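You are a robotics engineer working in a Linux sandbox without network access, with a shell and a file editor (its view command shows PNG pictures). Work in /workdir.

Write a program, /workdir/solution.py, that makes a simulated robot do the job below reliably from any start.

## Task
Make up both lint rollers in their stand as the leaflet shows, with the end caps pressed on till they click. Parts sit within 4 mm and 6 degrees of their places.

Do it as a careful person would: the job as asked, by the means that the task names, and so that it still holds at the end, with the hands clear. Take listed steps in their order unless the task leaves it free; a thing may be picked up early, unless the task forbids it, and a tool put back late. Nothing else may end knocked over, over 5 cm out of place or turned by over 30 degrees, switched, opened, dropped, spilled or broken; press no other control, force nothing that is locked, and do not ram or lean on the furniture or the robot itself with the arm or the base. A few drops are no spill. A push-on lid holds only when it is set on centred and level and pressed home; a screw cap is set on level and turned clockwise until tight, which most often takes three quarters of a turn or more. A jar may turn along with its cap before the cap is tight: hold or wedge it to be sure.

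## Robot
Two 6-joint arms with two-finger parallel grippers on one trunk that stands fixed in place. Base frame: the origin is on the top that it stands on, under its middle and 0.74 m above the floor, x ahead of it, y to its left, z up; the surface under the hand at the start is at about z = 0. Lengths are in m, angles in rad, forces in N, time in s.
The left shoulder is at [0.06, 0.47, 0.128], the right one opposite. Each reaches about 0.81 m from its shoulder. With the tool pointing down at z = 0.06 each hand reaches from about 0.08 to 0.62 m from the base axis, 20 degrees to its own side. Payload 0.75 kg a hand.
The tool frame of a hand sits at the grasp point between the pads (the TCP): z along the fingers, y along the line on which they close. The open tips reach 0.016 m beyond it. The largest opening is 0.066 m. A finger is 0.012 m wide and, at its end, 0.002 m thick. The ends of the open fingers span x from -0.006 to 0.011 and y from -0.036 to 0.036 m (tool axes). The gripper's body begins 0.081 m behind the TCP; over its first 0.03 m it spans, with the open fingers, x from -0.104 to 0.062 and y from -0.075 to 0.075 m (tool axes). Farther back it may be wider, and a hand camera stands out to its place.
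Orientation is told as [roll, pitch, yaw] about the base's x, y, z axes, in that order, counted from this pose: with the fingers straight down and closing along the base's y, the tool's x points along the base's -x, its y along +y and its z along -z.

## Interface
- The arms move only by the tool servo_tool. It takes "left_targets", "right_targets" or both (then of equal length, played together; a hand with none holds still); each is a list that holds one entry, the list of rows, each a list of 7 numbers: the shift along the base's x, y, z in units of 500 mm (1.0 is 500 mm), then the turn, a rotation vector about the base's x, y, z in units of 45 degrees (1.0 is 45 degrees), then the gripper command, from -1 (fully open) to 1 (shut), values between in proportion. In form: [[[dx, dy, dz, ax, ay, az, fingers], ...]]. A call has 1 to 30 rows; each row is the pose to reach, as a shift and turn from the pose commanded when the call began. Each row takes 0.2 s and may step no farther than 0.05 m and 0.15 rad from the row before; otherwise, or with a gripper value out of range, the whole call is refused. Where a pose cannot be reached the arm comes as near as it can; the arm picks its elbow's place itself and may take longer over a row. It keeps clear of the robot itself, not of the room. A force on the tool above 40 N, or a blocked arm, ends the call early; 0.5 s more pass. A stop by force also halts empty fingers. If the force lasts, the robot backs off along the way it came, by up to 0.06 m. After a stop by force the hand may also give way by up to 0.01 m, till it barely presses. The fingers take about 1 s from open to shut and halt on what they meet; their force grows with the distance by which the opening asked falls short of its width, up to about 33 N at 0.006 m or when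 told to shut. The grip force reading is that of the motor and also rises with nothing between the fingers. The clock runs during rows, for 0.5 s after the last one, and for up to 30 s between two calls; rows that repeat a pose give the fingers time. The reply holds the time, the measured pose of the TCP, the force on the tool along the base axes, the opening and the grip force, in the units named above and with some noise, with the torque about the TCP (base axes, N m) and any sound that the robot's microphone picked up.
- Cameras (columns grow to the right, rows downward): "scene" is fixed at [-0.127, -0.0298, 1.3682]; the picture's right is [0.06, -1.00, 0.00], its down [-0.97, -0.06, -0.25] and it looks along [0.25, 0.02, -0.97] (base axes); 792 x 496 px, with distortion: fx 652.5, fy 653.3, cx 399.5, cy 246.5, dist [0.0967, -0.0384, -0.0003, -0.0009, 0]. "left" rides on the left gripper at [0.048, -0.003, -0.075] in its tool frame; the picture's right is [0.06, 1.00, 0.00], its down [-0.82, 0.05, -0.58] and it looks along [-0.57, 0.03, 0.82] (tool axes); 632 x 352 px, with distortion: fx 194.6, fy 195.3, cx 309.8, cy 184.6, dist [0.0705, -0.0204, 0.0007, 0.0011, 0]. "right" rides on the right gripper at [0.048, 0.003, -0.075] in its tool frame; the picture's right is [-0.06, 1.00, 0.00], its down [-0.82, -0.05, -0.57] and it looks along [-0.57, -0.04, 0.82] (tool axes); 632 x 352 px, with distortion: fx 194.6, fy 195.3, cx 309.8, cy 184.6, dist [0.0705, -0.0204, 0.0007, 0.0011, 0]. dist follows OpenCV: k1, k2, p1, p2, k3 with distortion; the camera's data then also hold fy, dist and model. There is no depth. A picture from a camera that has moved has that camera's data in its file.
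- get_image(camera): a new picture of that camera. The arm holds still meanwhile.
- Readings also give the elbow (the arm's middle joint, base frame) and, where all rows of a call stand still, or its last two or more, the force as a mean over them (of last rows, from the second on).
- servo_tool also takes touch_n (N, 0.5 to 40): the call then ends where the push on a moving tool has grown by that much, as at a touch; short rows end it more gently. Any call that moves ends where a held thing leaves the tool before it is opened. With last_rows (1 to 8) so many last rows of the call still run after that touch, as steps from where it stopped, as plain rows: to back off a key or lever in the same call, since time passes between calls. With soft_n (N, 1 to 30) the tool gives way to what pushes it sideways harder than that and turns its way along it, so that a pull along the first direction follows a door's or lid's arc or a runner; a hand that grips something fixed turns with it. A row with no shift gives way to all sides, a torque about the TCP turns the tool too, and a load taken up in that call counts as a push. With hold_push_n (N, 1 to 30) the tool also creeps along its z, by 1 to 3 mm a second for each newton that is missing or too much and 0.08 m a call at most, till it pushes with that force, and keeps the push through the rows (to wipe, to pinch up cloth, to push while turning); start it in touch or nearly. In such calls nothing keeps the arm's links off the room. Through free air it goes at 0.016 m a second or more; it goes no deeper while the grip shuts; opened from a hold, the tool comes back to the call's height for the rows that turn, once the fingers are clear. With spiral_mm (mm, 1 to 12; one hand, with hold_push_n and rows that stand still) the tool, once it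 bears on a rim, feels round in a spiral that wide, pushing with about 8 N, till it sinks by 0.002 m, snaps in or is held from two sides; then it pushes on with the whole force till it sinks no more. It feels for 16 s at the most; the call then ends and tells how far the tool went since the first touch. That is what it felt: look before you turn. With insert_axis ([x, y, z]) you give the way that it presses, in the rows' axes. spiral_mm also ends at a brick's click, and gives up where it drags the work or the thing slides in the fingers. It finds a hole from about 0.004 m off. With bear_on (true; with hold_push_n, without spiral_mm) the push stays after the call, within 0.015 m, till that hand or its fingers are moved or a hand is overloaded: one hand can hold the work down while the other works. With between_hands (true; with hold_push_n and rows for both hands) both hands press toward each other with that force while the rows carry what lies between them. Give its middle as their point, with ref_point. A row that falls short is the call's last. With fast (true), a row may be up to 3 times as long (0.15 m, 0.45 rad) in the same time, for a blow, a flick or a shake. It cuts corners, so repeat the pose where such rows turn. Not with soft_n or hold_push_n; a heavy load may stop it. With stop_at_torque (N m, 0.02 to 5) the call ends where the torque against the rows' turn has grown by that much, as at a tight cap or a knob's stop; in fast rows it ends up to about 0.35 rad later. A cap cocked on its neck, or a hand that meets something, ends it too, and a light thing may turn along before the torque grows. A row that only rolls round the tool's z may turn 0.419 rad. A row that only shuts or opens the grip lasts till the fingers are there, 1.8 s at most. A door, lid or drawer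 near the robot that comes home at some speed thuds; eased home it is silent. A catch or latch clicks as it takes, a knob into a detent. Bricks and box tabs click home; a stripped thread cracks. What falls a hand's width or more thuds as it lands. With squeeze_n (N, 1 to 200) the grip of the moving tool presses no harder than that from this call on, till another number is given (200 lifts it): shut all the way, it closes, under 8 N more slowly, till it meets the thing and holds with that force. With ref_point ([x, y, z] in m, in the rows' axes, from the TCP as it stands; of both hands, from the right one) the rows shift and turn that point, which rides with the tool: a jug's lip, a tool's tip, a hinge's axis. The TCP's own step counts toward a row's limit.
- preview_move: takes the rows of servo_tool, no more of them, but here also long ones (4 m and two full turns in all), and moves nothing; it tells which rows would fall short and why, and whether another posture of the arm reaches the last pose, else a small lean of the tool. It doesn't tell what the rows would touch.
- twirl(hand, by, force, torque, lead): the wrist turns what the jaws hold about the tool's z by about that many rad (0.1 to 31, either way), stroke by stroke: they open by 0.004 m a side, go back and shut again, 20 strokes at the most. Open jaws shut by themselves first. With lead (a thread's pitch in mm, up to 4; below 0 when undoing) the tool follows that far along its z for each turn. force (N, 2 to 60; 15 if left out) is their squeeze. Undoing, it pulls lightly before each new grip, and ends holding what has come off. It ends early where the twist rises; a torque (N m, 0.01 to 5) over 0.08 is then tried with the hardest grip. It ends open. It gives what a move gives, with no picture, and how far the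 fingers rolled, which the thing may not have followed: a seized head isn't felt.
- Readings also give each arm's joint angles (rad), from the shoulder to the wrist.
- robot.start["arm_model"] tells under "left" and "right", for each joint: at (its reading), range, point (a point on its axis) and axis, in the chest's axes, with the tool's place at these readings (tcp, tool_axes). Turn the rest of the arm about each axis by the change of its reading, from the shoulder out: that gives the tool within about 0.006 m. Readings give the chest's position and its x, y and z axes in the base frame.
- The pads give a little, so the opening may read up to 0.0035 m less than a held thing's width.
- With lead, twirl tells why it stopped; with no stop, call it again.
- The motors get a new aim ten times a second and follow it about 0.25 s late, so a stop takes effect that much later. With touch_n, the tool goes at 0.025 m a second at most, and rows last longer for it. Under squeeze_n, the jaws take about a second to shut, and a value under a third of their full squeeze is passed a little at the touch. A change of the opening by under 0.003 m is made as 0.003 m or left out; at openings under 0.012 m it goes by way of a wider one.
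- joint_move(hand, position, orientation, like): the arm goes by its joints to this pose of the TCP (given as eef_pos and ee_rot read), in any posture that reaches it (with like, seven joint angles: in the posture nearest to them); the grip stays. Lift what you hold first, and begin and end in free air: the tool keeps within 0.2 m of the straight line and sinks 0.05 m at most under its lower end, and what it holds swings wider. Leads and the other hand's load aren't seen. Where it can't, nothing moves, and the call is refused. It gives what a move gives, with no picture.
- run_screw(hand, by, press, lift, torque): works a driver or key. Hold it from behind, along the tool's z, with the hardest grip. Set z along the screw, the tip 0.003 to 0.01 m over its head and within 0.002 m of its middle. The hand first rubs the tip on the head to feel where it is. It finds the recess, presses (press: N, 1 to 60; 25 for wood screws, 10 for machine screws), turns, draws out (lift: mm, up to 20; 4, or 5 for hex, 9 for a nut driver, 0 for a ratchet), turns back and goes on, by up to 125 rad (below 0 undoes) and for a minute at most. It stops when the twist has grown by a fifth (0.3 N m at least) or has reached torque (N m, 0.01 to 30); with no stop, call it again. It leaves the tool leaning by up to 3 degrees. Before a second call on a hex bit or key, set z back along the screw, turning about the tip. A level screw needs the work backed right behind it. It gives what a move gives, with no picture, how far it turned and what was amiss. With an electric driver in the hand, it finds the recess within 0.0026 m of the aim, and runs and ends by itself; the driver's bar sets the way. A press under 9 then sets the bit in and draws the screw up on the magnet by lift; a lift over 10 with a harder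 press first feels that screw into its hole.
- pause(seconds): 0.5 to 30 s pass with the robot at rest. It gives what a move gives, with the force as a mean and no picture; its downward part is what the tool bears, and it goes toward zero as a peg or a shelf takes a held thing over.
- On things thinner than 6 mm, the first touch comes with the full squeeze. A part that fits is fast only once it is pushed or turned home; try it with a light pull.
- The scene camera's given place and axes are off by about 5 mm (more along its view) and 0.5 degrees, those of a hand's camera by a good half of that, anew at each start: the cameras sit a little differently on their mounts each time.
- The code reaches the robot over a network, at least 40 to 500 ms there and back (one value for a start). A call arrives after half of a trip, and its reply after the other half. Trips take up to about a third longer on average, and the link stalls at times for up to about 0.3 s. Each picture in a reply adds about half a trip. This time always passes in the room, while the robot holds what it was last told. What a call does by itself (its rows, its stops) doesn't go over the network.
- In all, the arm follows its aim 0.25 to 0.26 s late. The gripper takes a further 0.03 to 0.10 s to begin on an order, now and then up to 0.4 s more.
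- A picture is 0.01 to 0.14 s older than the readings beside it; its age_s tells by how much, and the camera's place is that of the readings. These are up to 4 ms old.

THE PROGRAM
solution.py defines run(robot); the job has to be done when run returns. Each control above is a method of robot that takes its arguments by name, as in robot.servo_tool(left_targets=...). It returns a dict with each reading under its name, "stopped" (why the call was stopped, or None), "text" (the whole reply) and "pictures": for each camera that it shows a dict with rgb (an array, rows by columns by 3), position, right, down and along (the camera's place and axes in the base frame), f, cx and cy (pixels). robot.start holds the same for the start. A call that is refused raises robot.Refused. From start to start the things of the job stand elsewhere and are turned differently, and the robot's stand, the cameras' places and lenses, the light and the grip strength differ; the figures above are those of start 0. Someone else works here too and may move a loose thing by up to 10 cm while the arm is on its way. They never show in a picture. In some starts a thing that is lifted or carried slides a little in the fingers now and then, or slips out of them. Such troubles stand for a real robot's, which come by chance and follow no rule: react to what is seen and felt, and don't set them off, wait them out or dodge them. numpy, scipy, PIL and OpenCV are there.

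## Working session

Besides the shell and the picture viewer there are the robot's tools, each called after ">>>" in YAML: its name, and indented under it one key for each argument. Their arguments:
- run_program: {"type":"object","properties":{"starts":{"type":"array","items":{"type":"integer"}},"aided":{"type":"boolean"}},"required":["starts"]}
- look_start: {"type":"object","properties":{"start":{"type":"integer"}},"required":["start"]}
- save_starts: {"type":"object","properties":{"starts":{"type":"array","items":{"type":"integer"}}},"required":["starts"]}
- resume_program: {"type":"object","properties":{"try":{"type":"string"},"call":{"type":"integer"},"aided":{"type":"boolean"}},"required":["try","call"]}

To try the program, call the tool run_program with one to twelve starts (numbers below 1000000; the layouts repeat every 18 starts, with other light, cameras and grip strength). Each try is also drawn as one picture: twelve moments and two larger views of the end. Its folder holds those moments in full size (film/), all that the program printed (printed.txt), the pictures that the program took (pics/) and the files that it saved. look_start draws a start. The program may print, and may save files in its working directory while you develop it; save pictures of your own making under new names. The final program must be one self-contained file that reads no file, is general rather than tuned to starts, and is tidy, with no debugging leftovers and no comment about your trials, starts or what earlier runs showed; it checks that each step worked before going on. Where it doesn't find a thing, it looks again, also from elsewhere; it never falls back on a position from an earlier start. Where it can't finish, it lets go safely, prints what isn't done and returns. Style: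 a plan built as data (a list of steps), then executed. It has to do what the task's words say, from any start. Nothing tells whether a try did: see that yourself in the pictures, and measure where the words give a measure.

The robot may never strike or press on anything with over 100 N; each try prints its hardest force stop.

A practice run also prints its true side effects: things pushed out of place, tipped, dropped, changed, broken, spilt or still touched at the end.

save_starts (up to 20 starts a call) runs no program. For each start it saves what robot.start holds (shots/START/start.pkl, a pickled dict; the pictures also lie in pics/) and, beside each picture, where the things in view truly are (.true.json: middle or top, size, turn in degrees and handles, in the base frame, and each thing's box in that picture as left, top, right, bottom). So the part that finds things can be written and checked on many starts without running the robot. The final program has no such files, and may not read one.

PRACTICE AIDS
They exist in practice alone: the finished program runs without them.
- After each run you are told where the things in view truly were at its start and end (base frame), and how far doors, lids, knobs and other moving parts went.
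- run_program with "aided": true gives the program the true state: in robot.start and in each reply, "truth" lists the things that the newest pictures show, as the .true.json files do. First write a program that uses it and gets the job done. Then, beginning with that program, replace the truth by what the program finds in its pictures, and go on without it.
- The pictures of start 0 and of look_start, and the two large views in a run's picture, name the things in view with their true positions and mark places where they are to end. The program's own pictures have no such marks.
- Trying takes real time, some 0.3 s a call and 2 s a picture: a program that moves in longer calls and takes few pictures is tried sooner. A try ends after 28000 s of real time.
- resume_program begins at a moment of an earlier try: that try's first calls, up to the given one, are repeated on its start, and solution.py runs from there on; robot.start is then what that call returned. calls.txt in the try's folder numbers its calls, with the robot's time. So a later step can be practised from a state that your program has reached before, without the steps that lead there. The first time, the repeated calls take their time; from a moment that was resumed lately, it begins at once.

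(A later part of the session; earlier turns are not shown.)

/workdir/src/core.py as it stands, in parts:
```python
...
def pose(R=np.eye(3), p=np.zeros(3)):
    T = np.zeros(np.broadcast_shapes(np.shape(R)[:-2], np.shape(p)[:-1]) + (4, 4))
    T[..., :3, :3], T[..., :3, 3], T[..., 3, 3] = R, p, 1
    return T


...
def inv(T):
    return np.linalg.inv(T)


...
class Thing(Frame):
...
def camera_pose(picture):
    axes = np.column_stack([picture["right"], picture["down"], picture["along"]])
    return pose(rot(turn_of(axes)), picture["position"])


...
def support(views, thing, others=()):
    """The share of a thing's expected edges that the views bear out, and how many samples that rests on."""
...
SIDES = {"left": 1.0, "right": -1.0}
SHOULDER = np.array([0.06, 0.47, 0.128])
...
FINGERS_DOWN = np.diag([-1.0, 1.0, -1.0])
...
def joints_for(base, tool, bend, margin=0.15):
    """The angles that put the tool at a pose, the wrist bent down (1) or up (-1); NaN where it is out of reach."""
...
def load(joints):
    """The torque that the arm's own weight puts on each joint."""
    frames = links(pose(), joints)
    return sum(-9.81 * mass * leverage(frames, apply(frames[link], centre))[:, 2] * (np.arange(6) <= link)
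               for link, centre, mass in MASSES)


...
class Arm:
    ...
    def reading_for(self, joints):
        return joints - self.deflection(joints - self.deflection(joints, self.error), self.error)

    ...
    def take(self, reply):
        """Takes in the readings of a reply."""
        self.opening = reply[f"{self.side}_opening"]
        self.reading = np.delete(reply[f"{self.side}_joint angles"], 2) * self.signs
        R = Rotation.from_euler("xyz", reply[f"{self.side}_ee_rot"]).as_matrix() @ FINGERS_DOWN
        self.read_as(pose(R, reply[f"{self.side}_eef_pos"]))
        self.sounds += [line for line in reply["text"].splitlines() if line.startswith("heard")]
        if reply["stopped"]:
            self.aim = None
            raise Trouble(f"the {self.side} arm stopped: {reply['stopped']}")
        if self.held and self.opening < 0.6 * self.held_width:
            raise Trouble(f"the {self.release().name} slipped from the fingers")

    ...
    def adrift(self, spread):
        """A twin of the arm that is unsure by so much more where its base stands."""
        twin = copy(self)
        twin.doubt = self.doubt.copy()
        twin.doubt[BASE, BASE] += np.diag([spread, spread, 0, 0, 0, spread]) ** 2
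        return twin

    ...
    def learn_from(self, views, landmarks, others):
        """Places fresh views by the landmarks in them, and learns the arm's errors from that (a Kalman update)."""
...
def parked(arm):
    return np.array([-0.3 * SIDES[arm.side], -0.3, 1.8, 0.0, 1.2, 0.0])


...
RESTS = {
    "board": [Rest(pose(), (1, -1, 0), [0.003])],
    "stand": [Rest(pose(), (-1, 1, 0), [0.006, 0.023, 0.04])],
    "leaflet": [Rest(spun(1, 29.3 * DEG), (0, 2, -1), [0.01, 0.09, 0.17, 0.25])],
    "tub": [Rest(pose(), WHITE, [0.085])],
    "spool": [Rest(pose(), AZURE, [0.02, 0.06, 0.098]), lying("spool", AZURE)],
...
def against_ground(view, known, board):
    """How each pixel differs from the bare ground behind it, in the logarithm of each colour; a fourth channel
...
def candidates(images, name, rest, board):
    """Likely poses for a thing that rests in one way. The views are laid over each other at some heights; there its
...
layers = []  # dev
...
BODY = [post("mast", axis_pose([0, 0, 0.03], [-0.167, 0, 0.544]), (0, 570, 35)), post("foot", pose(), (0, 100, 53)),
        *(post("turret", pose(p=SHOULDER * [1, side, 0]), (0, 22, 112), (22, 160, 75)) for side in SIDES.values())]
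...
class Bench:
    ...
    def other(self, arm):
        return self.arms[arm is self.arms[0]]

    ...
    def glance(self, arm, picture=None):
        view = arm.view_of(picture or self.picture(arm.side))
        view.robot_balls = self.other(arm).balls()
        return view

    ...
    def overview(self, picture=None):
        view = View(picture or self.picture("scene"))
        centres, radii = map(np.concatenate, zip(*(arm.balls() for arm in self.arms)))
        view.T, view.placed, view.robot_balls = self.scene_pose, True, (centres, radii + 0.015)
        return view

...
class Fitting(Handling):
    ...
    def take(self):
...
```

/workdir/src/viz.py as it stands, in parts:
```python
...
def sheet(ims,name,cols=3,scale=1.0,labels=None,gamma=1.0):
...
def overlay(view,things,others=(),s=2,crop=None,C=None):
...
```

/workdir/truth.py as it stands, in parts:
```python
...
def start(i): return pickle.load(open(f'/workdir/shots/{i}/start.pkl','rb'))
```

```bash
cd /workdir && cat parts/30_fit.py; cat build.py; ls src; for f in t8[1-9].py t9[0-9].py; do echo "== $f: $(grep -m1 -n 'survey\|Bench\|locate' $f | cut -c1-120)"; done
```

```text
# ---------------------------------------------------------------------------------------------
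# Fitting the shapes' edges to pictures
# ---------------------------------------------------------------------------------------------

STEP = 0.5          # px between the samples across an edge
EDGE_NOISE = 1.2    # px; neighbouring samples err together, so this is more than their scatter
REDDISH = 0.3       # the logarithm of red over green from which a colour is that of the felt or of a pink part


class Frame:
    """A pose, in the world or riding on another frame."""

    def __init__(self, T, parent=None):
        self.T, self.parent = T, parent

    @property
    def world(self):
        return self.parent.world @ self.T if self.parent else self.T

    def rides_on(self, other):
        return self is other or (self.parent is not None and self.parent.rides_on(other))

    def attach(self, parent):
        self.T, self.parent = (inv(parent.world) if parent else np.eye(4)) @ self.world, parent


class Thing(Frame):
    def __init__(self, name, T, parent=None, shape=None):
        super().__init__(T, parent)
        self.name, self.shape = name, shape or SHAPES[name]

    def at(self, height):
        return apply(self.world, Z * height)

    @property
    def axis(self):
        return self.world[:3, 2]

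    @property
    def middle(self):
        return apply(self.world, self.shape.corners.mean(0))

    def hides(self, eye, points):
        back = inv(self.world)
        return self.shape.hides(apply(back, eye), apply(back, points))

    def distance(self, points):
        return self.shape.distance(apply(inv(self.world), points))


def camera_pose(picture):
    axes = np.column_stack([picture["right"], picture["down"], picture["along"]])
    return pose(rot(turn_of(axes)), picture["position"])


class View(Frame):
    """A picture with its lens, its camera's pose and what of the robot stands in its way."""

    def __init__(self, picture):
        super().__init__(camera_pose(picture))
        self.rgb = cv2.GaussianBlur(picture["rgb"].astype(np.float32), (0, 0), 0.6)
        self.focal = np.array([picture["f"], picture.get("fy", picture["f"])])
        self.centre = np.array([picture["cx"], picture["cy"]])
        self.dist = np.array(picture.get("dist", np.zeros(5)), float)
        self.size = np.array(self.rgb.shape[1::-1])
        self.free = np.ones(self.rgb.shape[:2], bool)
        self.robot_balls, self.reading, self.placed = None, None, False

    @property
    def eye(self):
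        return self.world[:3, 3]

    def project(self, points):
        """Pixels of world points; those far outside the field of view land far outside the picture."""
        local = apply(inv(self.world), points)
        depth = np.maximum(local[..., 2], 1e-4)
        x, y = local[..., 0] / depth, local[..., 1] / depth
        k1, k2, p1, p2 = self.dist[:4]
        r2 = np.minimum(x * x + y * y, 1.1 * ((self.size / 2 / self.focal) ** 2).sum())
        gain = 1 + k1 * r2 + k2 * r2 * r2 + 2 * np.clip(p1 * y + p2 * x, -0.02, 0.02)
        return np.stack([x * gain + p2 * r2, y * gain + p1 * r2], -1) * self.focal + self.centre

    def rays(self, pixels):
        plane = ((np.asarray(pixels, float) - self.centre) / self.focal).reshape(-1, 1, 2)
        plane = cv2.undistortPoints(plane, np.eye(3), self.dist).reshape(-1, 2)
        return unit(np.column_stack([plane, np.ones(len(plane))]) @ self.world[:3, :3].T)

    def shows(self, points, things=()):
        """Which points lie in the picture, with neither the robot nor any of the things before them."""
        pixels = self.project(points)
        seen = ((pixels > 3) & (pixels < self.size - 4)).all(-1)
        column, row = np.rint(pixels[seen]).astype(int).T
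        seen[seen] = self.free[row, column]
        if self.robot_balls is not None:
            seen[seen] = ~behind_balls(self.eye, points[seen], *self.robot_balls)
        for thing in things:
            seen[seen] = ~thing.hides(self.eye, points[seen])
        return seen

    def narrowed(self, point, radius):
        """The same view, showing only what is near a point."""
        view, spot = copy(self), np.zeros(self.free.shape, np.uint8)
        pixels = int(radius * self.focal[0] / length(point - self.eye))
        cv2.circle(spot, self.project(point).astype(int).tolist(), pixels, 1, -1)
        view.free = self.free & (spot > 0)
        return view

    def sample(self, pixels, image=None):
        pixels = pixels.astype(np.float32)
        image = self.rgb if image is None else image
        return cv2.remap(image, pixels[..., 0], pixels[..., 1], cv2.INTER_LINEAR, borderMode=cv2.BORDER_REPLICATE)


class Loose:
    """How far a fit may move a frame: spreads of shift and turn, in axes of its parent, about a pivot of its own."""

    def __init__(self, frame, shift, turn, pivot=np.zeros(3), axes=np.eye(3)):
        self.frame, self.start, self.pivot = frame, frame.T, np.asarray(pivot, float)
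        spread = np.concatenate([np.broadcast_to(shift, 3), np.broadcast_to(turn, 3)])
        self.basis = (np.kron(np.eye(2), axes) * spread)[:, spread > 0]

    def set(self, x):
        move = self.basis @ x
        self.frame.T = shifted(turned(self.start, move[3:], apply(self.start, self.pivot)), move[:3])

    def slopes(self, points, pull):
        """How pull . point changes with each parameter, for points that ride on the frame."""
        R = self.frame.parent.world[:3, :3] if self.frame.parent else np.eye(3)
        arm = points - apply(self.frame.world, self.pivot)
        return np.hstack([pull @ R, np.cross(arm, pull) @ R]) @ self.basis


def cue_fits(inner, outer):
    """For each cue, how well the colours on the two sides of an edge go with it (0 to 1)."""
    red, green, blue = np.moveaxis(np.log((inner + 12) / (outer + 12)), -1, 0)
    light, either = (red + green + blue) / 6, np.full_like(red, 0.04)
    pale = np.minimum(np.maximum(light, either), REDDISH - np.log((inner[..., 0] + 12) / (inner[..., 1] + 12)))
    tells = np.stack([either, pale, light, -light, red - green + 0.6 * np.maximum(light, 0),
                      blue - red, blue - red, either, green - 0.6 * blue - 0.1])
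    return 1 / (1 + np.exp(np.clip(0.5 - tells / 0.03, -20, 20)))


class Outline:
    """The edges of one thing that one view shows, and how the picture runs across them."""

    def __init__(self, view, thing, others):
        self.view, self.thing = view, thing
        T = thing.world
        rows = thing.shape.edges(apply(inv(T), view.eye), view.focal[0])
        rows = rows[view.shows(apply(T, rows[:, :3]), [thing, *(each for each in others if each.name != thing.name)])]
        self.local, self.cue = rows[:, :3], rows[:, 9].astype(int)
        self.points = apply(T, self.local)
        self.pixels = view.project(self.points)
        slope = (view.project(self.points[:, None] + 1e-5 * np.eye(3)) - self.pixels[:, None]) / 1e-5
        along, outward = (np.einsum("nk,nkj->nj", rows[:, k:k + 3] @ T[:3, :3].T, slope) for k in (3, 6))
        across = unit(along[:, ::-1] * [1, -1])
        self.across = across * np.where((across * outward).sum(1) < 0, -1, 1)[:, None]
        self.pull = np.einsum("nkj,nj->nk", slope, self.across)

    def slopes(self, loose):
        return np.hstack([each.slopes(self.points, self.pull)
                          * (int(self.thing.rides_on(each.frame)) - int(self.view.rides_on(each.frame)))
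                          for each in loose])

    def sides(self, view):
        """The logarithms of the colours just inside and just outside the edges, in a view from the same place."""
        beside = self.across[:, None] * [[2], [3], [4]]
        return np.log([view.sample(self.pixels[:, None] + by).mean(1) + 12 for by in (-beside, beside)])

    def scan(self, reach):
        """Offsets across the edges; there the steepness of the picture, and how like each edge it is (0 to 1)."""
        offsets = np.arange(-reach - 2, reach + 2 + STEP / 2, STEP)
        pixels = self.pixels[:, None] + self.across[:, None] * offsets[:, None]
        aside = (self.across[:, ::-1] * [1.2, -1.2])[:, None]
        colour = sum(self.view.sample(pixels + k * aside) for k in (-1, 0, 1)) / 3
        steep = length(colour[:, 5:-3] - colour[:, 3:-5]) / np.sqrt(3)
        if HAZY in self.cue:    # clear plastic shows less by its edge than by where its bluish tint ends
            fading = ndimage.gaussian_filter1d(np.log((colour[..., 0] + 12) / (colour[..., 2] + 12)), 2.5, order=1)
            steep += (np.clip(fading, 0, 0.02) * 4 * (colour.mean(-1) + 12))[:, 4:-4]
        right_way = cue_fits(colour[:, :-8], colour[:, 8:])[self.cue, np.arange(len(self.cue))]
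        contrast = steep / (colour[:, 4:-4].mean(-1) + 40)
        likeness = contrast ** 2 / (contrast ** 2 + 0.02 ** 2) * (0.25 + 0.75 * right_way)
        return offsets[4:-4], steep, likeness

    def match(self, reach):
        """For each sample, how far off the best edge within reach lies and how good it is."""
        offsets, steep, likeness = self.scan(np.ceil(reach) + 1)
        before, here, after = steep[:, :-2], steep[:, 1:-1], steep[:, 2:]
        peaks = ((here >= before) & (here > after)) * likeness[:, 1:-1]
        best = (peaks * np.sqrt(here) * np.exp(-(offsets[1:-1] / reach) ** 2)).argmax(1)
        before, here, after, good = (a[np.arange(len(best)), best] for a in (before, here, after, peaks))
        between = np.clip((after - before) / np.maximum(4 * here - 2 * before - 2 * after, 1e-6), -0.5, 0.5)
        return offsets[1:-1][best] + STEP * between, good


class Fit:
    """Moves the loose frames till the things' edges lie on the edges in the views. Where they err together,
    coupling is the root of their joint covariance."""

    def __init__(self, views, things, loose, others=(), coupling=None):
        self.views, self.things, self.loose, self.others = views, things, loose, [*things, *others]
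        for each in loose:
            each.start = each.frame.T
        self.cuts = np.cumsum([each.basis.shape[1] for each in loose])
        self.x = np.zeros(self.cuts[-1])
        self.covariance = np.eye(len(self.x))
        self.coupling = self.covariance if coupling is None else coupling

    def set(self, x):
        self.x = x
        for each, part in zip(self.loose, np.split(self.coupling @ x, self.cuts[:-1])):
            each.set(part)

    def slopes(self, outlines):
        return np.vstack([outline.slopes(self.loose) for outline in outlines]) @ self.coupling

    def outlines(self):
        found = (Outline(view, thing, self.others) for view in self.views for thing in self.things)
        return [outline for outline in found if len(outline.local)]

    def search(self, rounds=(1.0, 0.3)):
        """Tries many poses at once, each round in a narrower share of the allowed spread."""
        for share in rounds:
            outlines = self.outlines()
            if not outlines:
                break
            slopes = self.slopes(outlines)
            reach = int(np.clip(3 * share * np.percentile(length(slopes), 80), 4, 45))
            likeness = []
            for outline in outlines:
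                _, steep, like = outline.scan(reach)
                likeness.append(like * (steep / (ndimage.maximum_filter1d(steep, 7) + 1e-6)) ** 4)
            chosen = random.permutation(len(slopes))[:400]
            effect, ways = np.linalg.eigh(slopes.T @ slopes / len(slopes))
            ways = ways[:, effect >= min((0.3 / share) ** 2, effect[-1])]
            slopes = np.float32(slopes[chosen] @ ways / STEP)
            self.set(self.x + ways @ self.anneal(slopes, np.vstack(likeness)[chosen], self.x @ ways, share))
        return self

    @staticmethod
    def anneal(slopes, likeness, x, share):
        middle, last = likeness.shape[1] // 2, likeness.shape[1] - 1
        rows = np.arange(len(slopes)) * likeness.shape[1]
        elite, scatter = np.zeros((1, len(x))), share * np.eye(len(x))
        for width in np.geomspace(max(middle / 8, 1.5), 1.0, 7):
            table = ndimage.gaussian_filter1d(ndimage.maximum_filter1d(likeness, 2 * int(width) + 1), width)
            table[:, [0, last]] = table.mean()
            tries = elite[random.integers(len(elite), size=900)] + random.normal(size=(900, len(x))) @ scatter.T
            tries[:len(elite)] = elite
            places = np.clip(tries.astype(np.float32) @ slopes.T + (middle + 0.5), 0, last).astype(np.int32)
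            score = table.ravel()[places + rows].mean(1) - 0.006 * ((x + tries) ** 2).sum(1)
            elite = tries[np.argsort(-score)[:40]]
            scatter = 0.6 * np.linalg.cholesky(np.atleast_2d(np.cov(elite.T)) + 1e-6 * np.eye(len(x)))
        return elite[0]

    def refine(self, reaches=(3.0, 2.0, 1.5)):
        """Robust least squares on the nearest edges."""
        for reach in reaches:
            outlines = self.outlines()
            if not outlines:
                break
            wanted, good = np.hstack([outline.match(reach) for outline in outlines])
            slopes = self.slopes(outlines)
            step = np.zeros(len(self.x))
            for scale in np.geomspace(reach, max(reach / 4, 0.45), 6):
                weight = good / (1 + ((wanted - slopes @ step) / scale) ** 2) ** 2 / EDGE_NOISE ** 2
                self.covariance = np.linalg.inv(slopes.T * weight @ slopes + np.eye(len(step)))
                step = self.covariance @ (slopes.T * weight @ wanted - self.x)
            self.set(self.x + step)
        return self

    def best_of(self, count):
        """Searches and refines several times over, and keeps what the views bear out best."""
        results = []
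        for rounds in range(2, count + 2):
            self.set(0 * self.x)
            self.search(np.geomspace(1, 0.3, rounds)).refine()
            results.append((sum(support(self.views, thing, self.others)[0] for thing in self.things),
                            self.x, self.covariance))
        _, x, self.covariance = max(results, key=first)
        self.set(x)
        return self


def support(views, thing, others=()):
    """The share of a thing's expected edges that the views bear out, and how many samples that rests on."""
    outlines = [Outline(view, thing, others) for view in views]
    matches = [outline.match(1.5) for outline in outlines if len(outline.local)]
    if not matches:
        return 0.0, 0
    offset, good = np.hstack(matches)
    return float(np.mean(good * np.exp(-(offset / 1.2) ** 2))), len(good)


def best_fit(views, thing, others, spreads, pivot, starts=None):
    """Fits a thing from each start with each spread (of shift and turn), and keeps what the views bear out best."""
    results = []
    for start, (shift, turn) in product(starts or [thing.T], spreads):
        thing.T = start
        Fit(views, [thing], [Loose(thing, shift, turn, pivot)], others).search().refine()
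        results.append((support(views, thing, others)[0], thing.T))
    _, thing.T = max(results, key=first)
import glob,sys,re
def text(dev=True):
    t='\n\n'.join(open(f).read() for f in sorted(glob.glob('/workdir/parts/*.py')))
    if dev: return t+'\n\ndef note(*a): pass\ndef snap(*a,**k): pass\n'
    return re.sub(r'\n{4,}','\n\n\n',''.join(l for l in t.splitlines(True) if not l.rstrip().endswith('# dev')))
if __name__=='__main__':
    open('/workdir/src/core.py','w').write(text())
    if 'final' in sys.argv: open('/workdir/solution.py','w').write(text(False))
__pycache__
core.py
dev.py
ed.py
harness.py
kin.py
offline.py
shapefit.py
simple.py
viz.py
== t81.py: 
== t82.py: 
== t83.py: 
== t84.py: 1:# whole search of the parts again on the cached first surveys
== t85.py: 
== t90.py: 
== t91.py: 
== t92.py: 
== t93.py: 
== t94.py: 
== t95.py: 
== t96.py: 
== t97.py: 
== t98.py: 
== t99.py: 
```

```bash
cd /workdir && cat src/offline.py src/viz.py t84.py; grep -l "find_board\|\.place(" t*.py; cat $(grep -l "find_board\|\.place(" t*.py | sort -V | tail -1); nproc
```

```text
"""dev only: feeds the logged pictures of a run to a fresh Bench, whatever moves the present code would make"""
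import dev, core, harness, pickle
from core import *
from shapefit import true_thing
class Feed:
    def __init__(s,run,upto=60):
        s.L=[]
        with open(f'/workdir/runs/{run}/log.pkl','rb') as f:
            while len(s.L)<upto:
                try: e=pickle.load(f)
                except EOFError: break
                for p in e[2]['pictures'].values(): p['rgb']=cv2.imdecode(p['rgb'],1)
                s.L.append(e)
        s.start=s.L[0][2]; s.truth={}
        for n,k,r in s.L:
            for e in r.get('truth') or []: s.truth.setdefault(e['name'],e)
    def pictures(s,bench):
        for n,k,r in s.L[1:]:
            if n=='get_image': yield k['camera'],r['pictures'][k['camera']]
            elif n=='joint_move': bench.arms[k['hand']=='right'].take(r)
            elif n=='servo_tool': return
NAMES={'pink roller handle':'pink handle','white roller handle':'white handle','short sticky roll':'short roll','long sticky roll':'long roll','blue spool':'spool','clear roller cover':'cover','pink end cap':'pink cap','white end cap':'white cap','roller stand':'stand','red felt board':'board','lint roller leaflet':'leaflet','small washing tub':'tub'}
def placed(run):
    import os
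    f=f'/tmp/placed_{run}.pkl'
    if not os.path.exists(f):
        B,V,T=placed_(run); B.robot=None
        for a in B.arms: a.robot=None
        pickle.dump((B,V,T),open(f,'wb'))
    return pickle.load(open(f,'rb'))
def placed_(run):
    F=Feed(run); B=Bench(F); P=F.start['pictures']
    V={'scene':[B.overview(P['scene'])],**{a.side:[B.glance(a,P[a.side])] for a in B.arms}}
    for cam,p in F.pictures(B): V[cam].append(B.overview(p) if cam=='scene' else B.glance(B.arms[cam=='right'],p))
    V['scene']=V['scene'][1:2]
    for a in B.arms: V[a.side]=V[a.side][:5 if run.startswith('014') else 6]
    B.place(V['scene'][0],[V['left'],V['right']])
    return B,sum(V.values(),[]),{NAMES[n]:e for n,e in F.truth.items() if n in NAMES}
def error(B,thing,T):
    e=T[thing.name]; c=apply(thing.world,thing.shape.corners).mean(0)
    if thing.name=='leaflet': c=thing.at(0)+[.095,0,.133]
    return (c-flat(B.board.at(0))-e['centre']+flat(T['board']['centre']))*1e3
def true_things(B,T):
    off=B.board.T@inv(true_thing(T['board']).T)
    if off[0,0]<0: off=B.board.T@spun(2,np.pi)@inv(true_thing(T['board']).T)
    th=[t for t in (true_thing(e) for e in T.values()) if t]
    th+=[Thing('tub',pose(p=flat(T['tub']['centre']))),Thing('leaflet',shifted(spun(2,(T['leaflet']['yaw']+90)*DEG)@spun(1,29.3*DEG),flat(T['leaflet']['centre'])-X*.095))]
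    for t in th: t.T=off@t.T
    return {t.name:t for t in th}
import glob
class Pictures:
    """gives the logged pictures from call i on"""
    class Refused(Exception): pass
    cache={}
    def __init__(s,run,i):
        if run not in s.cache:
            s.cache.clear(); L=s.cache[run]=[]
            with open(f'/workdir/runs/{run}/log.pkl','rb') as f:
                while True:
                    try: L.append(pickle.load(f))
                    except EOFError: break
        s.L,s.i,s.truth=s.cache[run],i,{}
    def get_image(s,camera):
        s.i+=1
        while s.L[s.i][0]!='get_image' or s.L[s.i][1]['camera']!=camera: s.i+=1
        r=s.L[s.i][2]; p=r['pictures'][camera]
        for e in r.get('truth') or []: s.truth[NAMES.get(e['name'])]=e
        return {'pictures':{camera:{**p,'rgb':cv2.imdecode(p['rgb'],1)}}}
def dumped(pattern):
    for f in sorted(glob.glob('/tmp/dump/'+pattern)+glob.glob('/workdir/runs/'+pattern.replace('/','/dump/'))):
        run,n=f.replace('/dump/','/').split('/')[-2:]; R=Pictures(run,int(n[:3])); F,a=dev.load_state(f,R)
        for t in F.bench.found.values(): t.shape=SHAPES[t.name]
        yield run+'/'+n[:-4],F,a,R
Bench.outlines={}; Bench.false_alarms=set(); Arm.setbacks=0
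import numpy as np, cv2
def sheet(ims,name,cols=3,scale=1.0,labels=None,gamma=1.0):
    ims=[cv2.resize(np.ascontiguousarray(i),None,fx=scale,fy=scale,interpolation=cv2.INTER_AREA if scale<1 else cv2.INTER_CUBIC) for i in ims]
    h=max(i.shape[0] for i in ims); w=max(i.shape[1] for i in ims); rows=-(-len(ims)//cols)
    W=np.zeros((h*rows,w*cols,3),np.uint8)
    for k,i in enumerate(ims):
        if i.ndim==2: i=np.dstack([i]*3)
        i=(255*(i/255)**gamma).astype(np.uint8)
        cv2.putText(i,str(labels[k] if labels else k),(3,14),0,0.5,(255,255,0),1)
        W[k//cols*h:k//cols*h+i.shape[0],k%cols*w:k%cols*w+i.shape[1]]=i
    cv2.imwrite(f'/workdir/pics/{name}.png',W[...,::-1])
def overlay(view,things,others=(),s=2,crop=None,C=None):
    if C is None: import core as C
    im=cv2.resize(np.clip(view.rgb,0,255).astype(np.uint8),None,fx=s,fy=s,interpolation=cv2.INTER_CUBIC)
    for t in things:
        o=C.Outline(view,t,[*things,*others])
        if not len(o.local): continue
        off,good=o.match(1.5)
        for u,d,g in zip(o.pixels,off,good):
            q=g*np.exp(-(d/1.2)**2)
            cv2.circle(im,tuple(np.rint(((u+.5)*s-.5)*16).astype(int)),14,(0,255,0) if q>.4 else (255,200,0) if q>.15 else (255,0,0),-1,cv2.LINE_AA,4)
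    if crop is not None:
        c=(view.project(crop[0])*s).astype(int); r=crop[1]*s
        im=cv2.copyMakeBorder(im,r,r,r,r,cv2.BORDER_CONSTANT); c=np.clip(c,0,view.size*s); im=im[c[1]:c[1]+2*r,c[0]:c[0]+2*r]
    return im
# whole search of the parts again on the cached first surveys
from t81 import *
def one(f):
    B,V,T=get(f)
    for n in PARTS: B.found.pop(n,None); B.fixtures.pop(n,None)
    M={}; W={}
    def note(*a):
        if a[0]=='found':
            M[a[1]]=a[-1][0]; best=max(locate.results,key=first)[1]
            W[a[1]]=round(max([m for m,t in locate.results if length(t.middle-best.middle)>.06],default=0),2)
    core.note=note
    lost=B.search(V[0],V[1:],set(PARTS))
    bad={n:round(float(length(error(B,t,T))),1) for n,t in B.found.items() if n in PARTS and n in T and 'board' in T and length(error(B,t,T))>3}
    w=min(M,key=M.get); x=max(W,key=W.get)
    print(f[-7:-4],lost or '',bad or '',w,M[w],'| wrong',x,W[x],flush=True)
Pool(2).map(one,sorted(glob.glob(f'/tmp/first/{sys.argv[1]}.pkl'))[::-1],1)
t66.py
t73.py
t75.py
t76.py
t78.py
t79.py
t91.py
import sys; sys.path.insert(0,'src')
from offline import *
import viz, pickle
run='034_start230'
# replay from the checkpoint and keep every search's inputs
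R=dev.Replay(run); R.i=346; R.n=0
B=dev.load_state(f'runs/{run}/state_346_6.pkl',R)
for n,p in B.found.items(): p.shape=SHAPES[n]
L=R.L; sets=[]; cur={'left':[],'right':[]}
for i in range(388,607):
    n,k,r=L[i]
    if n=='get_image':
        c=k['camera']; p=r['pictures'][c]
        if c=='scene':
            if len(cur['right'])>=4:
                sc=B.overview(p); ok=B.place(sc,[cur['left'],cur['right']]); sets.append((i,sc,cur['left']+cur['right'],ok))
            cur={'left':[],'right':[]}
        else: cur[c].append(B.glance(B.arms[c=='right'],p))
    else:
        for a in B.arms: a.take(r)
pickle.dump(sets,open('/tmp/sets230.pkl','wb'))
riders=[t for t in B.found.values() if t.rides_on(B.stand)]
rest=[t for t in B.things if t not in riders]
class Bare(Stand):
    def edges(s,eye,f):
        r=super().edges(eye,f); return r[r[:,9]!=DARK]
bare=Thing('stand',B.stand.T,shape=Bare())
for i,sc,V,ok in sets:
    P=[v for v in [sc,*V] if v.placed]
    print(i,ok,len(P),'plain',likeness(P,B.stand,rest),'riders',likeness(P,B.stand,B.things),'bare',likeness(P,bare,rest),'both',likeness(P,bare,B.things),'rider support',[round(likeness(P,t,B.things)[0],2) for t in riders[1:]])
i,sc,V,ok=sets[0]
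viz.sheet([viz.overlay(v,[bare],B.things,s=3,crop=(B.stand.at(.05),70)) for v in [sc,*V]],'a',4,.85,gamma=.7)
2
```

>>> save_starts:
  starts: [256]

```text
shots/256: start.pkl, pics/000_scene.true.json, pics/000_right.true.json, pics/000_left.true.json
```

```bash
cd /workdir && export OMP_NUM_THREADS=1 OPENBLAS_NUM_THREADS=1 && python build.py && cat > src/frompics.py <<'E'
"""dev only: rebuilds the surveys of an unaided run from its saved pictures"""
import glob, json, pickle, os
import core
from core import *
def pic(f):
    d=json.load(open(f[:-4]+'.json')); d['rgb']=cv2.imread(f)[:,:,::-1].copy(); return d
def mount(side):
    s=SIDES[side]; st=pickle.load(open('/workdir/shots/256/start.pkl','rb'))
    R=Rotation.from_euler('xyz',st[side+'_ee_rot']).as_matrix()@FINGERS_DOWN
    return inv(pose(R,st[side+'_eef_pos']))@camera_pose(st['pictures'][side])
MOUNTS={s:mount(s) for s in SIDES}
def reply(side,p,sign):
    T=camera_pose(p)@inv(MOUNTS[side]); sh=pose(p=SHOULDER*[1,SIDES[side],1])
    qs=[joints_for(sh,T,s,margin=-0.1) for s in (1,-1)]
    qs=[q for q in qs if not np.isnan(q).any()]
    q=min(qs,key=lambda q:abs(q[3]))
    signs=np.array([-SIDES[side],1,1,-SIDES[side],1,-SIDES[side]])
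    return {side+'_opening':0.0659,side+'_joint angles':np.insert(q*signs,2,0),side+'_eef_pos':T[:3,3],
            side+'_ee_rot':Rotation.from_matrix(T[:3,:3]@FINGERS_DOWN).as_euler('xyz'),'text':'','stopped':None}
class Pics:
    def __init__(s,run):
        s.files=sorted(glob.glob(f'/workdir/runs/{run}/pics/*.png'),key=lambda f:int(os.path.basename(f).split('_')[0]))
        P={f.split('_')[-1][:-4]:pic(f) for f in s.files[:3]}
        s.start={'pictures':P,**reply('left',P['left'],1),**reply('right',P['right'],1)}
    def surveys(s,B):
        cur={'left':[],'right':[]}
        for f in s.files[3:]:
            c=f.split('_')[-1][:-4]; p=pic(f)
            if c=='scene':
                if len(cur['right'])+len(cur['left'])>=6: yield f,B.overview(p),[cur['left'],cur['right']]
                cur={'left':[],'right':[]}
            else:
                a=B.arms[c=='right']; o=B.other(a)
                o.reading=o.reading_for(parked(o))
                a.take(reply(c,p,1)); cur[c].append(B.glance(a,p))
E
cat > t102.py <<'E'
import sys; sys.path.insert(0,'src')
from frompics import *
import viz
np.set_printoptions(precision=3,suppress=True,linewidth=160)
R=Pics('038_start256'); B=Bench(R); ims=[]
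for f,scene,tours in R.surveys(B):
    images={v:against_ground(v,BODY,None) for v in (scene,*sum(tours,[]))}
    print(f[-13:],[len(t) for t in tours])
    for sc,rough in candidates(images,'board',*RESTS['board'],None):
        arms=[a.adrift(0.025) for a in B.arms]; b=Thing('board',rough)
        ok=[a.learn_from(v,[b],BODY) for a,v in zip(arms,tours)]
        print('  ',round(sc,2),rough[:3,3],round(np.degrees(np.arctan2(rough[1,0],rough[0,0]))),ok,[np.round(support(v,b,BODY),2) for v in tours])
    ims.append(np.uint8(np.clip(layers[-1][::-1,::-1]*255,0,255)))
    if len(ims)==1: first_=[viz.overlay(v,[b],BODY,s=1) for v in (scene,tours[0][1],tours[1][1])]
ims=[cv2.resize(i,(600,376)) for i in ims[:3]+first_]
viz.sheet(ims,'a',3,.8)
E
python t102.py
```

```text
043_scene.png [6, 6]
   0.21 [0.352 0.066 0.   ] 0 [False, True] [array([  0.03, 439.  ]), array([  0.9, 353. ])]
   0.21 [0.352 0.066 0.   ] 180 [False, True] [array([  0.03, 439.  ]), array([  0.9, 356. ])]
   0.14 [ 0.352 -0.063  0.   ] 180 [False, True] [array([  0.05, 366.  ]), array([  0.64, 417.  ])]
   0.14 [ 0.352 -0.063  0.   ] 0 [False, True] [array([  0.05, 362.  ]), array([  0.64, 417.  ])]
   0.11 [ 0.158 -0.117  0.   ] -96 [False, True] [array([  0.02, 198.  ]), array([  0.57, 351.  ])]
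   0.11 [ 0.158 -0.117  0.   ] 84 [False, True] [array([  0.02, 200.  ]), array([  0.57, 360.  ])]
090_scene.png [6, 6]
   0.21 [0.352 0.066 0.   ] 0 [False, True] [array([  0.05, 409.  ]), array([  0.92, 350.  ])]
   0.21 [0.352 0.066 0.   ] 180 [False, True] [array([  0.05, 411.  ]), array([  0.92, 351.  ])]
   0.1 [ 0.363 -0.246  0.   ] 3 [False, True] [array([  0.02, 232.  ]), array([  0.54, 422.  ])]
   0.1 [ 0.363 -0.246  0.   ] -177 [False, True] [array([  0.02, 234.  ]), array([  0.54, 423.  ])]
   0.1 [ 0.363 -0.181  0.   ] 3 [False, True] [array([  0.03, 286.  ]), array([  0.58, 428.  ])]
   0.1 [ 0.363 -0.181  0.   ] -177 [False, True] [array([  0.03, 288.  ]), array([  0.57, 431.  ])]
135_scene.png [6, 6]
   0.23 [0.352 0.066 0.   ] 0 [False, True] [array([  0.04, 400.  ]), array([  0.91, 401.  ])]
   0.23 [0.352 0.066 0.   ] 180 [False, True] [array([  0.04, 400.  ]), array([  0.9, 402. ])]
   0.11 [ 0.352 -0.171  0.   ] 180 [False, True] [array([  0.02, 274.  ]), array([  0.55, 471.  ])]
   0.11 [ 0.352 -0.171  0.   ] 0 [False, True] [array([  0.02, 268.  ]), array([  0.56, 464.  ])]
   0.11 [ 0.363 -0.235  0.   ] 3 [False, True] [array([  0.03, 233.  ]), array([  0.54, 438.  ])]
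   0.11 [ 0.363 -0.235  0.   ] -177 [False, True] [array([  0.03, 240.  ]), array([  0.54, 443.  ])]
175_scene.png [6, 6]
   0.21 [0.352 0.066 0.   ] 0 [False, True] [array([  0.03, 423.  ]), array([  0.89, 312.  ])]
   0.21 [0.352 0.066 0.   ] 180 [False, True] [array([  0.04, 428.  ]), array([  0.89, 312.  ])]
   0.1 [0.525 0.26  0.   ] 87 [False, False] [array([  0.02, 411.  ]), array([  0.09, 151.  ])]
   0.1 [0.525 0.26  0.   ] -93 [False, False] [array([  0.02, 409.  ]), array([  0.1, 149. ])]
   0.09 [ 0.363 -0.246  0.   ] 3 [False, True] [array([  0.04, 224.  ]), array([  0.5, 387. ])]
   0.09 [ 0.363 -0.246  0.   ] -177 [False, True] [array([  0.04, 228.  ]), array([  0.5, 389. ])]
217_scene.png [6, 6]
   0.22 [0.352 0.066 0.   ] 0 [False, True] [array([  0.04, 429.  ]), array([  0.91, 351.  ])]
   0.22 [0.352 0.066 0.   ] 180 [False, True] [array([  0.04, 428.  ]), array([  0.9, 350. ])]
   0.11 [0.352 0.292 0.   ] 180 [False, True] [array([  0.03, 434.  ]), array([  0.49, 157.  ])]
   0.11 [0.352 0.292 0.   ] 0 [False, True] [array([  0.03, 435.  ]), array([  0.49, 158.  ])]
   0.1 [ 0.374 -0.246  0.   ] -174 [False, True] [array([  0.03, 246.  ]), array([  0.51, 446.  ])]
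   0.1 [ 0.374 -0.246  0.   ] 6 [False, True] [array([  0.04, 244.  ]), array([  0.5, 442. ])]
```

View /workdir/pics/a.png

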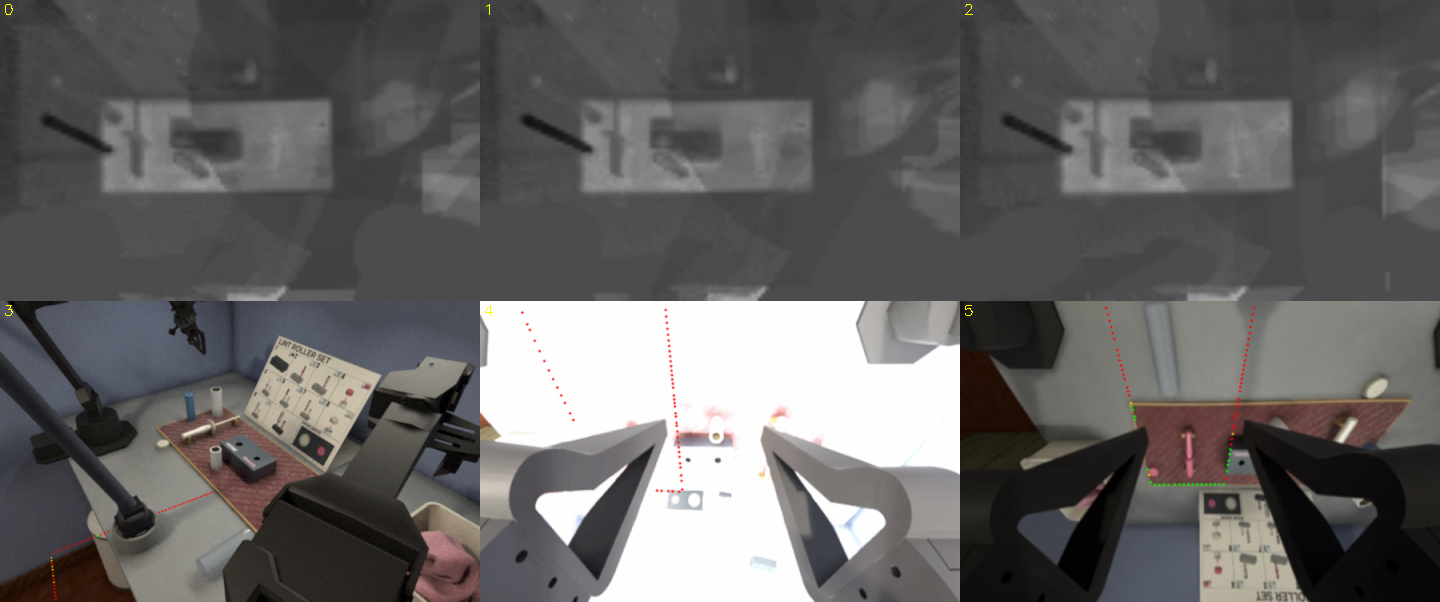

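```bash
cd /workdir && export OMP_NUM_THREADS=1 && cat > t103.py <<'E'
import sys; sys.path.insert(0,'src')
import cv2, numpy as np, viz, glob, os
F=sorted(glob.glob('runs/038_start256/pics/*_left.png'))
print([(os.path.basename(f)[:3],round(float((cv2.imread(f).min(-1)>250).mean()),2)) for f in F])
sel=[F[0],'shots/256/pics/000_left.png','runs/038_start256/pics/000_right.png',*F[1:7],F[13],F[20],F[29]]
viz.sheet([cv2.imread(f)[:,:,::-1] for f in sel],'a',3,.75,[f[-12:-4] for f in sel])
rows=[]
for r in sorted(glob.glob('runs/*')):
    for c in ('left','right','scene'):
        G=sorted(glob.glob(f'{r}/pics/*_{c}.png'))
        if len(G)<6: continue
        I=[cv2.imread(f) for f in G[:6]]
        rows.append((round(float(np.mean([(i.max(-1)>250).mean() for i in I[1:]])),3),r[5:],c,[int(i.mean()) for i in I]))
rows.sort(reverse=True)
print(len(rows),len({r[1].split('start')[1] for r in rows}))
for r in rows[:14]: print(r)
rows.sort(key=lambda r:np.mean(r[3][1:]))
for r in rows[:4]: print(r)
E
python t103.py
```

```text
[('000', 0.45), ('008', 0.59), ('010', 0.6), ('013', 0.49), ('017', 0.48), ('020', 0.48), ('023', 0.57), ('046', 0.58), ('050', 0.52), ('054', 0.54), ('060', 0.52), ('063', 0.37), ('068', 0.59), ('094', 0.56), ('096', 0.56), ('098', 0.44), ('103', 0.53), ('108', 0.38), ('113', 0.58), ('138', 0.55), ('141', 0.5), ('143', 0.52), ('148', 0.46), ('151', 0.52), ('154', 0.59), ('177', 0.59), ('181', 0.56), ('184', 0.44), ('190', 0.44), ('192', 0.49), ('195', 0.56)]
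482 143
(0.611, '038_start256', 'left', [196, 203, 202, 195, 191, 190])
(0.416, '031_start140', 'scene', [186, 187, 187, 189, 189, 190])
(0.416, '025_start140', 'scene', [186, 187, 187, 189, 189, 190])
(0.416, '024_start140', 'scene', [186, 187, 187, 189, 189, 190])
(0.106, '024_start137', 'right', [126, 119, 137, 121, 120, 122])
(0.106, '023_start137', 'right', [126, 119, 137, 121, 120, 122])
(0.035, '019_start108', 'scene', [109, 112, 112, 111, 112, 112])
(0.031, '020_start130', 'left', [101, 96, 113, 100, 104, 89])
(0.029, '019_start115', 'right', [83, 93, 108, 96, 88, 88])
(0.023, '038_start260', 'left', [116, 99, 110, 108, 89, 89])
(0.023, '021_start131', 'right', [101, 101, 106, 107, 92, 82])
(0.023, '016_start25', 'left', [95, 99, 99, 94, 100, 94])
(0.022, '038_start260', 'right', [103, 105, 108, 102, 108, 98])
(0.02, '018_start100', 'left', [115, 106, 110, 103, 94, 97])
(0.0, '032_start226', 'scene', [48, 48, 48, 48, 48, 48])
(0.0, '014_start22', 'right', [58, 55, 59, 47, 57, 52])
(0.0, '019_start115', 'left', [49, 55, 59, 57, 55, 51])
(0.0, '028_start214', 'right', [61, 59, 58, 56, 56, 53])
```

View /workdir/pics/a.png

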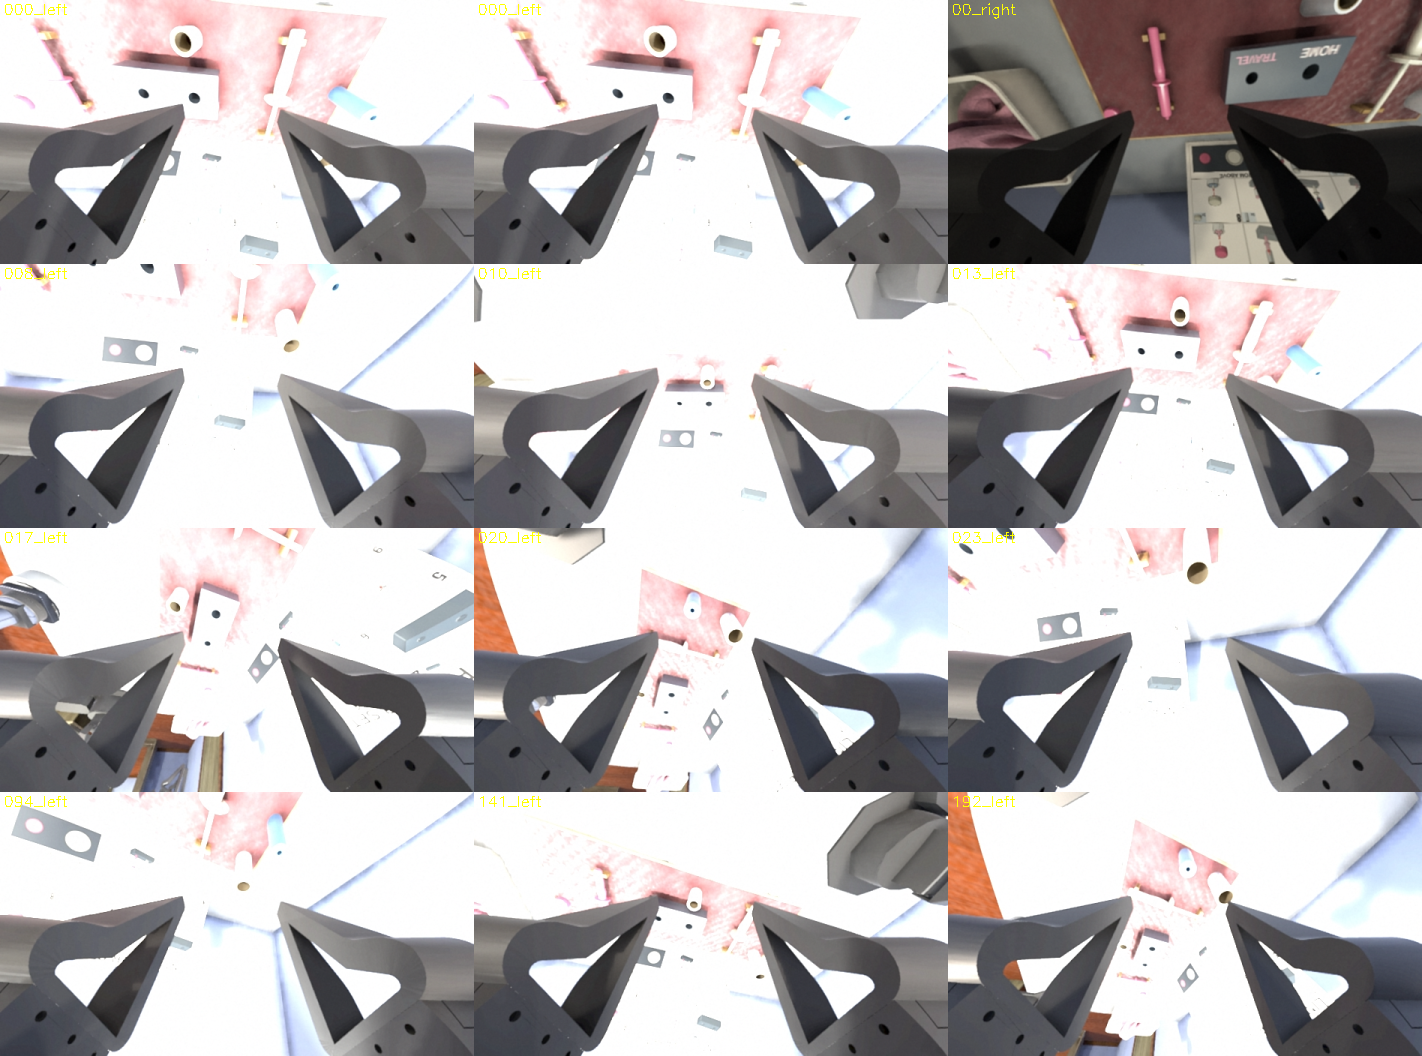

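>>> save_starts:
  starts: [1000,1001,1002,1003,1004,1005,1006,1007,1008,1009,1010,1011,1012,1013,1014,1015,1016,1017,1018,1019]

```text
shots/1000: start.pkl, pics/000_scene.true.json, pics/000_right.true.json, pics/000_left.true.json
shots/1001: start.pkl, pics/000_scene.true.json, pics/000_right.true.json, pics/000_left.true.json
shots/1002: start.pkl, pics/000_scene.true.json, pics/000_right.true.json, pics/000_left.true.json
shots/1003: start.pkl, pics/000_scene.true.json, pics/000_right.true.json, pics/000_left.true.json
shots/1004: start.pkl, pics/000_scene.true.json, pics/000_right.true.json, pics/000_left.true.json
shots/1005: start.pkl, pics/000_scene.true.json, pics/000_right.true.json, pics/000_left.true.json
shots/1006: start.pkl, pics/000_scene.true.json, pics/000_right.true.json, pics/000_left.true.json
shots/1007: start.pkl, pics/000_scene.true.json, pics/000_right.true.json, pics/000_left.true.json
shots/1008: start.pkl, pics/000_scene.true.json, pics/000_right.true.json, pics/000_left.true.json
shots/1009: start.pkl, pics/000_scene.true.json, pics/000_right.true.json, pics/000_left.true.json
shots/1010: start.pkl, pics/000_scene.true.json, pics/000_right.true.json, pics/000_left.true.json
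shots/1011: start.pkl, pics/000_scene.true.json, pics/000_right.true.json, pics/000_left.true.json
shots/1012: start.pkl, pics/000_scene.true.json, pics/000_right.true.json, pics/000_left.true.json
shots/1013: start.pkl, pics/000_scene.true.json, pics/000_right.true.json, pics/000_left.true.json
shots/1014: start.pkl, pics/000_scene.true.json, pics/000_right.true.json, pics/000_left.true.json
shots/1015: start.pkl, pics/000_scene.true.json, pics/000_right.true.json, pics/000_left.true.json
shots/1016: start.pkl, pics/000_scene.true.json, pics/000_right.true.json, pics/000_left.true.json
shots/1017: start.pkl, pics/000_scene.true.json, pics/000_right.true.json, pics/000_left.true.json
shots/1018: start.pkl, pics/000_scene.true.json, pics/000_right.true.json, pics/000_left.true.json
shots/1019: start.pkl, pics/000_scene.true.json, pics/000_right.true.json, pics/000_left.true.json
```

>>> save_starts:
  starts: [1020,1021,1022,1023,1024,1025,1026,1027,1028,1029,1030,1031,1032,1033,1034,1035,1036,1037,1038,1039]

```text
shots/1020: start.pkl, pics/000_scene.true.json, pics/000_right.true.json, pics/000_left.true.json
shots/1021: start.pkl, pics/000_scene.true.json, pics/000_right.true.json, pics/000_left.true.json
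shots/1022: start.pkl, pics/000_scene.true.json, pics/000_right.true.json, pics/000_left.true.json
shots/1023: start.pkl, pics/000_scene.true.json, pics/000_right.true.json, pics/000_left.true.json
shots/1024: start.pkl, pics/000_scene.true.json, pics/000_right.true.json, pics/000_left.true.json
shots/1025: start.pkl, pics/000_scene.true.json, pics/000_right.true.json, pics/000_left.true.json
shots/1026: start.pkl, pics/000_scene.true.json, pics/000_right.true.json, pics/000_left.true.json
shots/1027: start.pkl, pics/000_scene.true.json, pics/000_right.true.json, pics/000_left.true.json
shots/1028: start.pkl, pics/000_scene.true.json, pics/000_right.true.json, pics/000_left.true.json
shots/1029: start.pkl, pics/000_scene.true.json, pics/000_right.true.json, pics/000_left.true.json
shots/1030: start.pkl, pics/000_scene.true.json, pics/000_right.true.json, pics/000_left.true.json
shots/1031: start.pkl, pics/000_scene.true.json, pics/000_right.true.json, pics/000_left.true.json
shots/1032: start.pkl, pics/000_scene.true.json, pics/000_right.true.json, pics/000_left.true.json
shots/1033: start.pkl, pics/000_scene.true.json, pics/000_right.true.json, pics/000_left.true.json
shots/1034: start.pkl, pics/000_scene.true.json, pics/000_right.true.json, pics/000_left.true.json
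shots/1035: start.pkl, pics/000_scene.true.json, pics/000_right.true.json, pics/000_left.true.json
shots/1036: start.pkl, pics/000_scene.true.json, pics/000_right.true.json, pics/000_left.true.json
shots/1037: start.pkl, pics/000_scene.true.json, pics/000_right.true.json, pics/000_left.true.json
shots/1038: start.pkl, pics/000_scene.true.json, pics/000_right.true.json, pics/000_left.true.json
shots/1039: start.pkl, pics/000_scene.true.json, pics/000_right.true.json, pics/000_left.true.json
```

>>> save_starts:
  starts: [1040,1041,1042,1043,1044,1045,1046,1047,1048,1049,1050,1051,1052,1053,1054,1055,1056,1057,1058,1059]

```text
shots/1040: start.pkl, pics/000_scene.true.json, pics/000_right.true.json, pics/000_left.true.json
shots/1041: start.pkl, pics/000_scene.true.json, pics/000_right.true.json, pics/000_left.true.json
shots/1042: start.pkl, pics/000_scene.true.json, pics/000_right.true.json, pics/000_left.true.json
shots/1043: start.pkl, pics/000_scene.true.json, pics/000_right.true.json, pics/000_left.true.json
shots/1044: start.pkl, pics/000_scene.true.json, pics/000_right.true.json, pics/000_left.true.json
shots/1045: start.pkl, pics/000_scene.true.json, pics/000_right.true.json, pics/000_left.true.json
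shots/1046: start.pkl, pics/000_scene.true.json, pics/000_right.true.json, pics/000_left.true.json
shots/1047: start.pkl, pics/000_scene.true.json, pics/000_right.true.json, pics/000_left.true.json
shots/1048: start.pkl, pics/000_scene.true.json, pics/000_right.true.json, pics/000_left.true.json
shots/1049: start.pkl, pics/000_scene.true.json, pics/000_right.true.json, pics/000_left.true.json
shots/1050: start.pkl, pics/000_scene.true.json, pics/000_right.true.json, pics/000_left.true.json
shots/1051: start.pkl, pics/000_scene.true.json, pics/000_right.true.json, pics/000_left.true.json
shots/1052: start.pkl, pics/000_scene.true.json, pics/000_right.true.json, pics/000_left.true.json
shots/1053: start.pkl, pics/000_scene.true.json, pics/000_right.true.json, pics/000_left.true.json
shots/1054: start.pkl, pics/000_scene.true.json, pics/000_right.true.json, pics/000_left.true.json
shots/1055: start.pkl, pics/000_scene.true.json, pics/000_right.true.json, pics/000_left.true.json
shots/1056: start.pkl, pics/000_scene.true.json, pics/000_right.true.json, pics/000_left.true.json
shots/1057: start.pkl, pics/000_scene.true.json, pics/000_right.true.json, pics/000_left.true.json
shots/1058: start.pkl, pics/000_scene.true.json, pics/000_right.true.json, pics/000_left.true.json
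shots/1059: start.pkl, pics/000_scene.true.json, pics/000_right.true.json, pics/000_left.true.json
```

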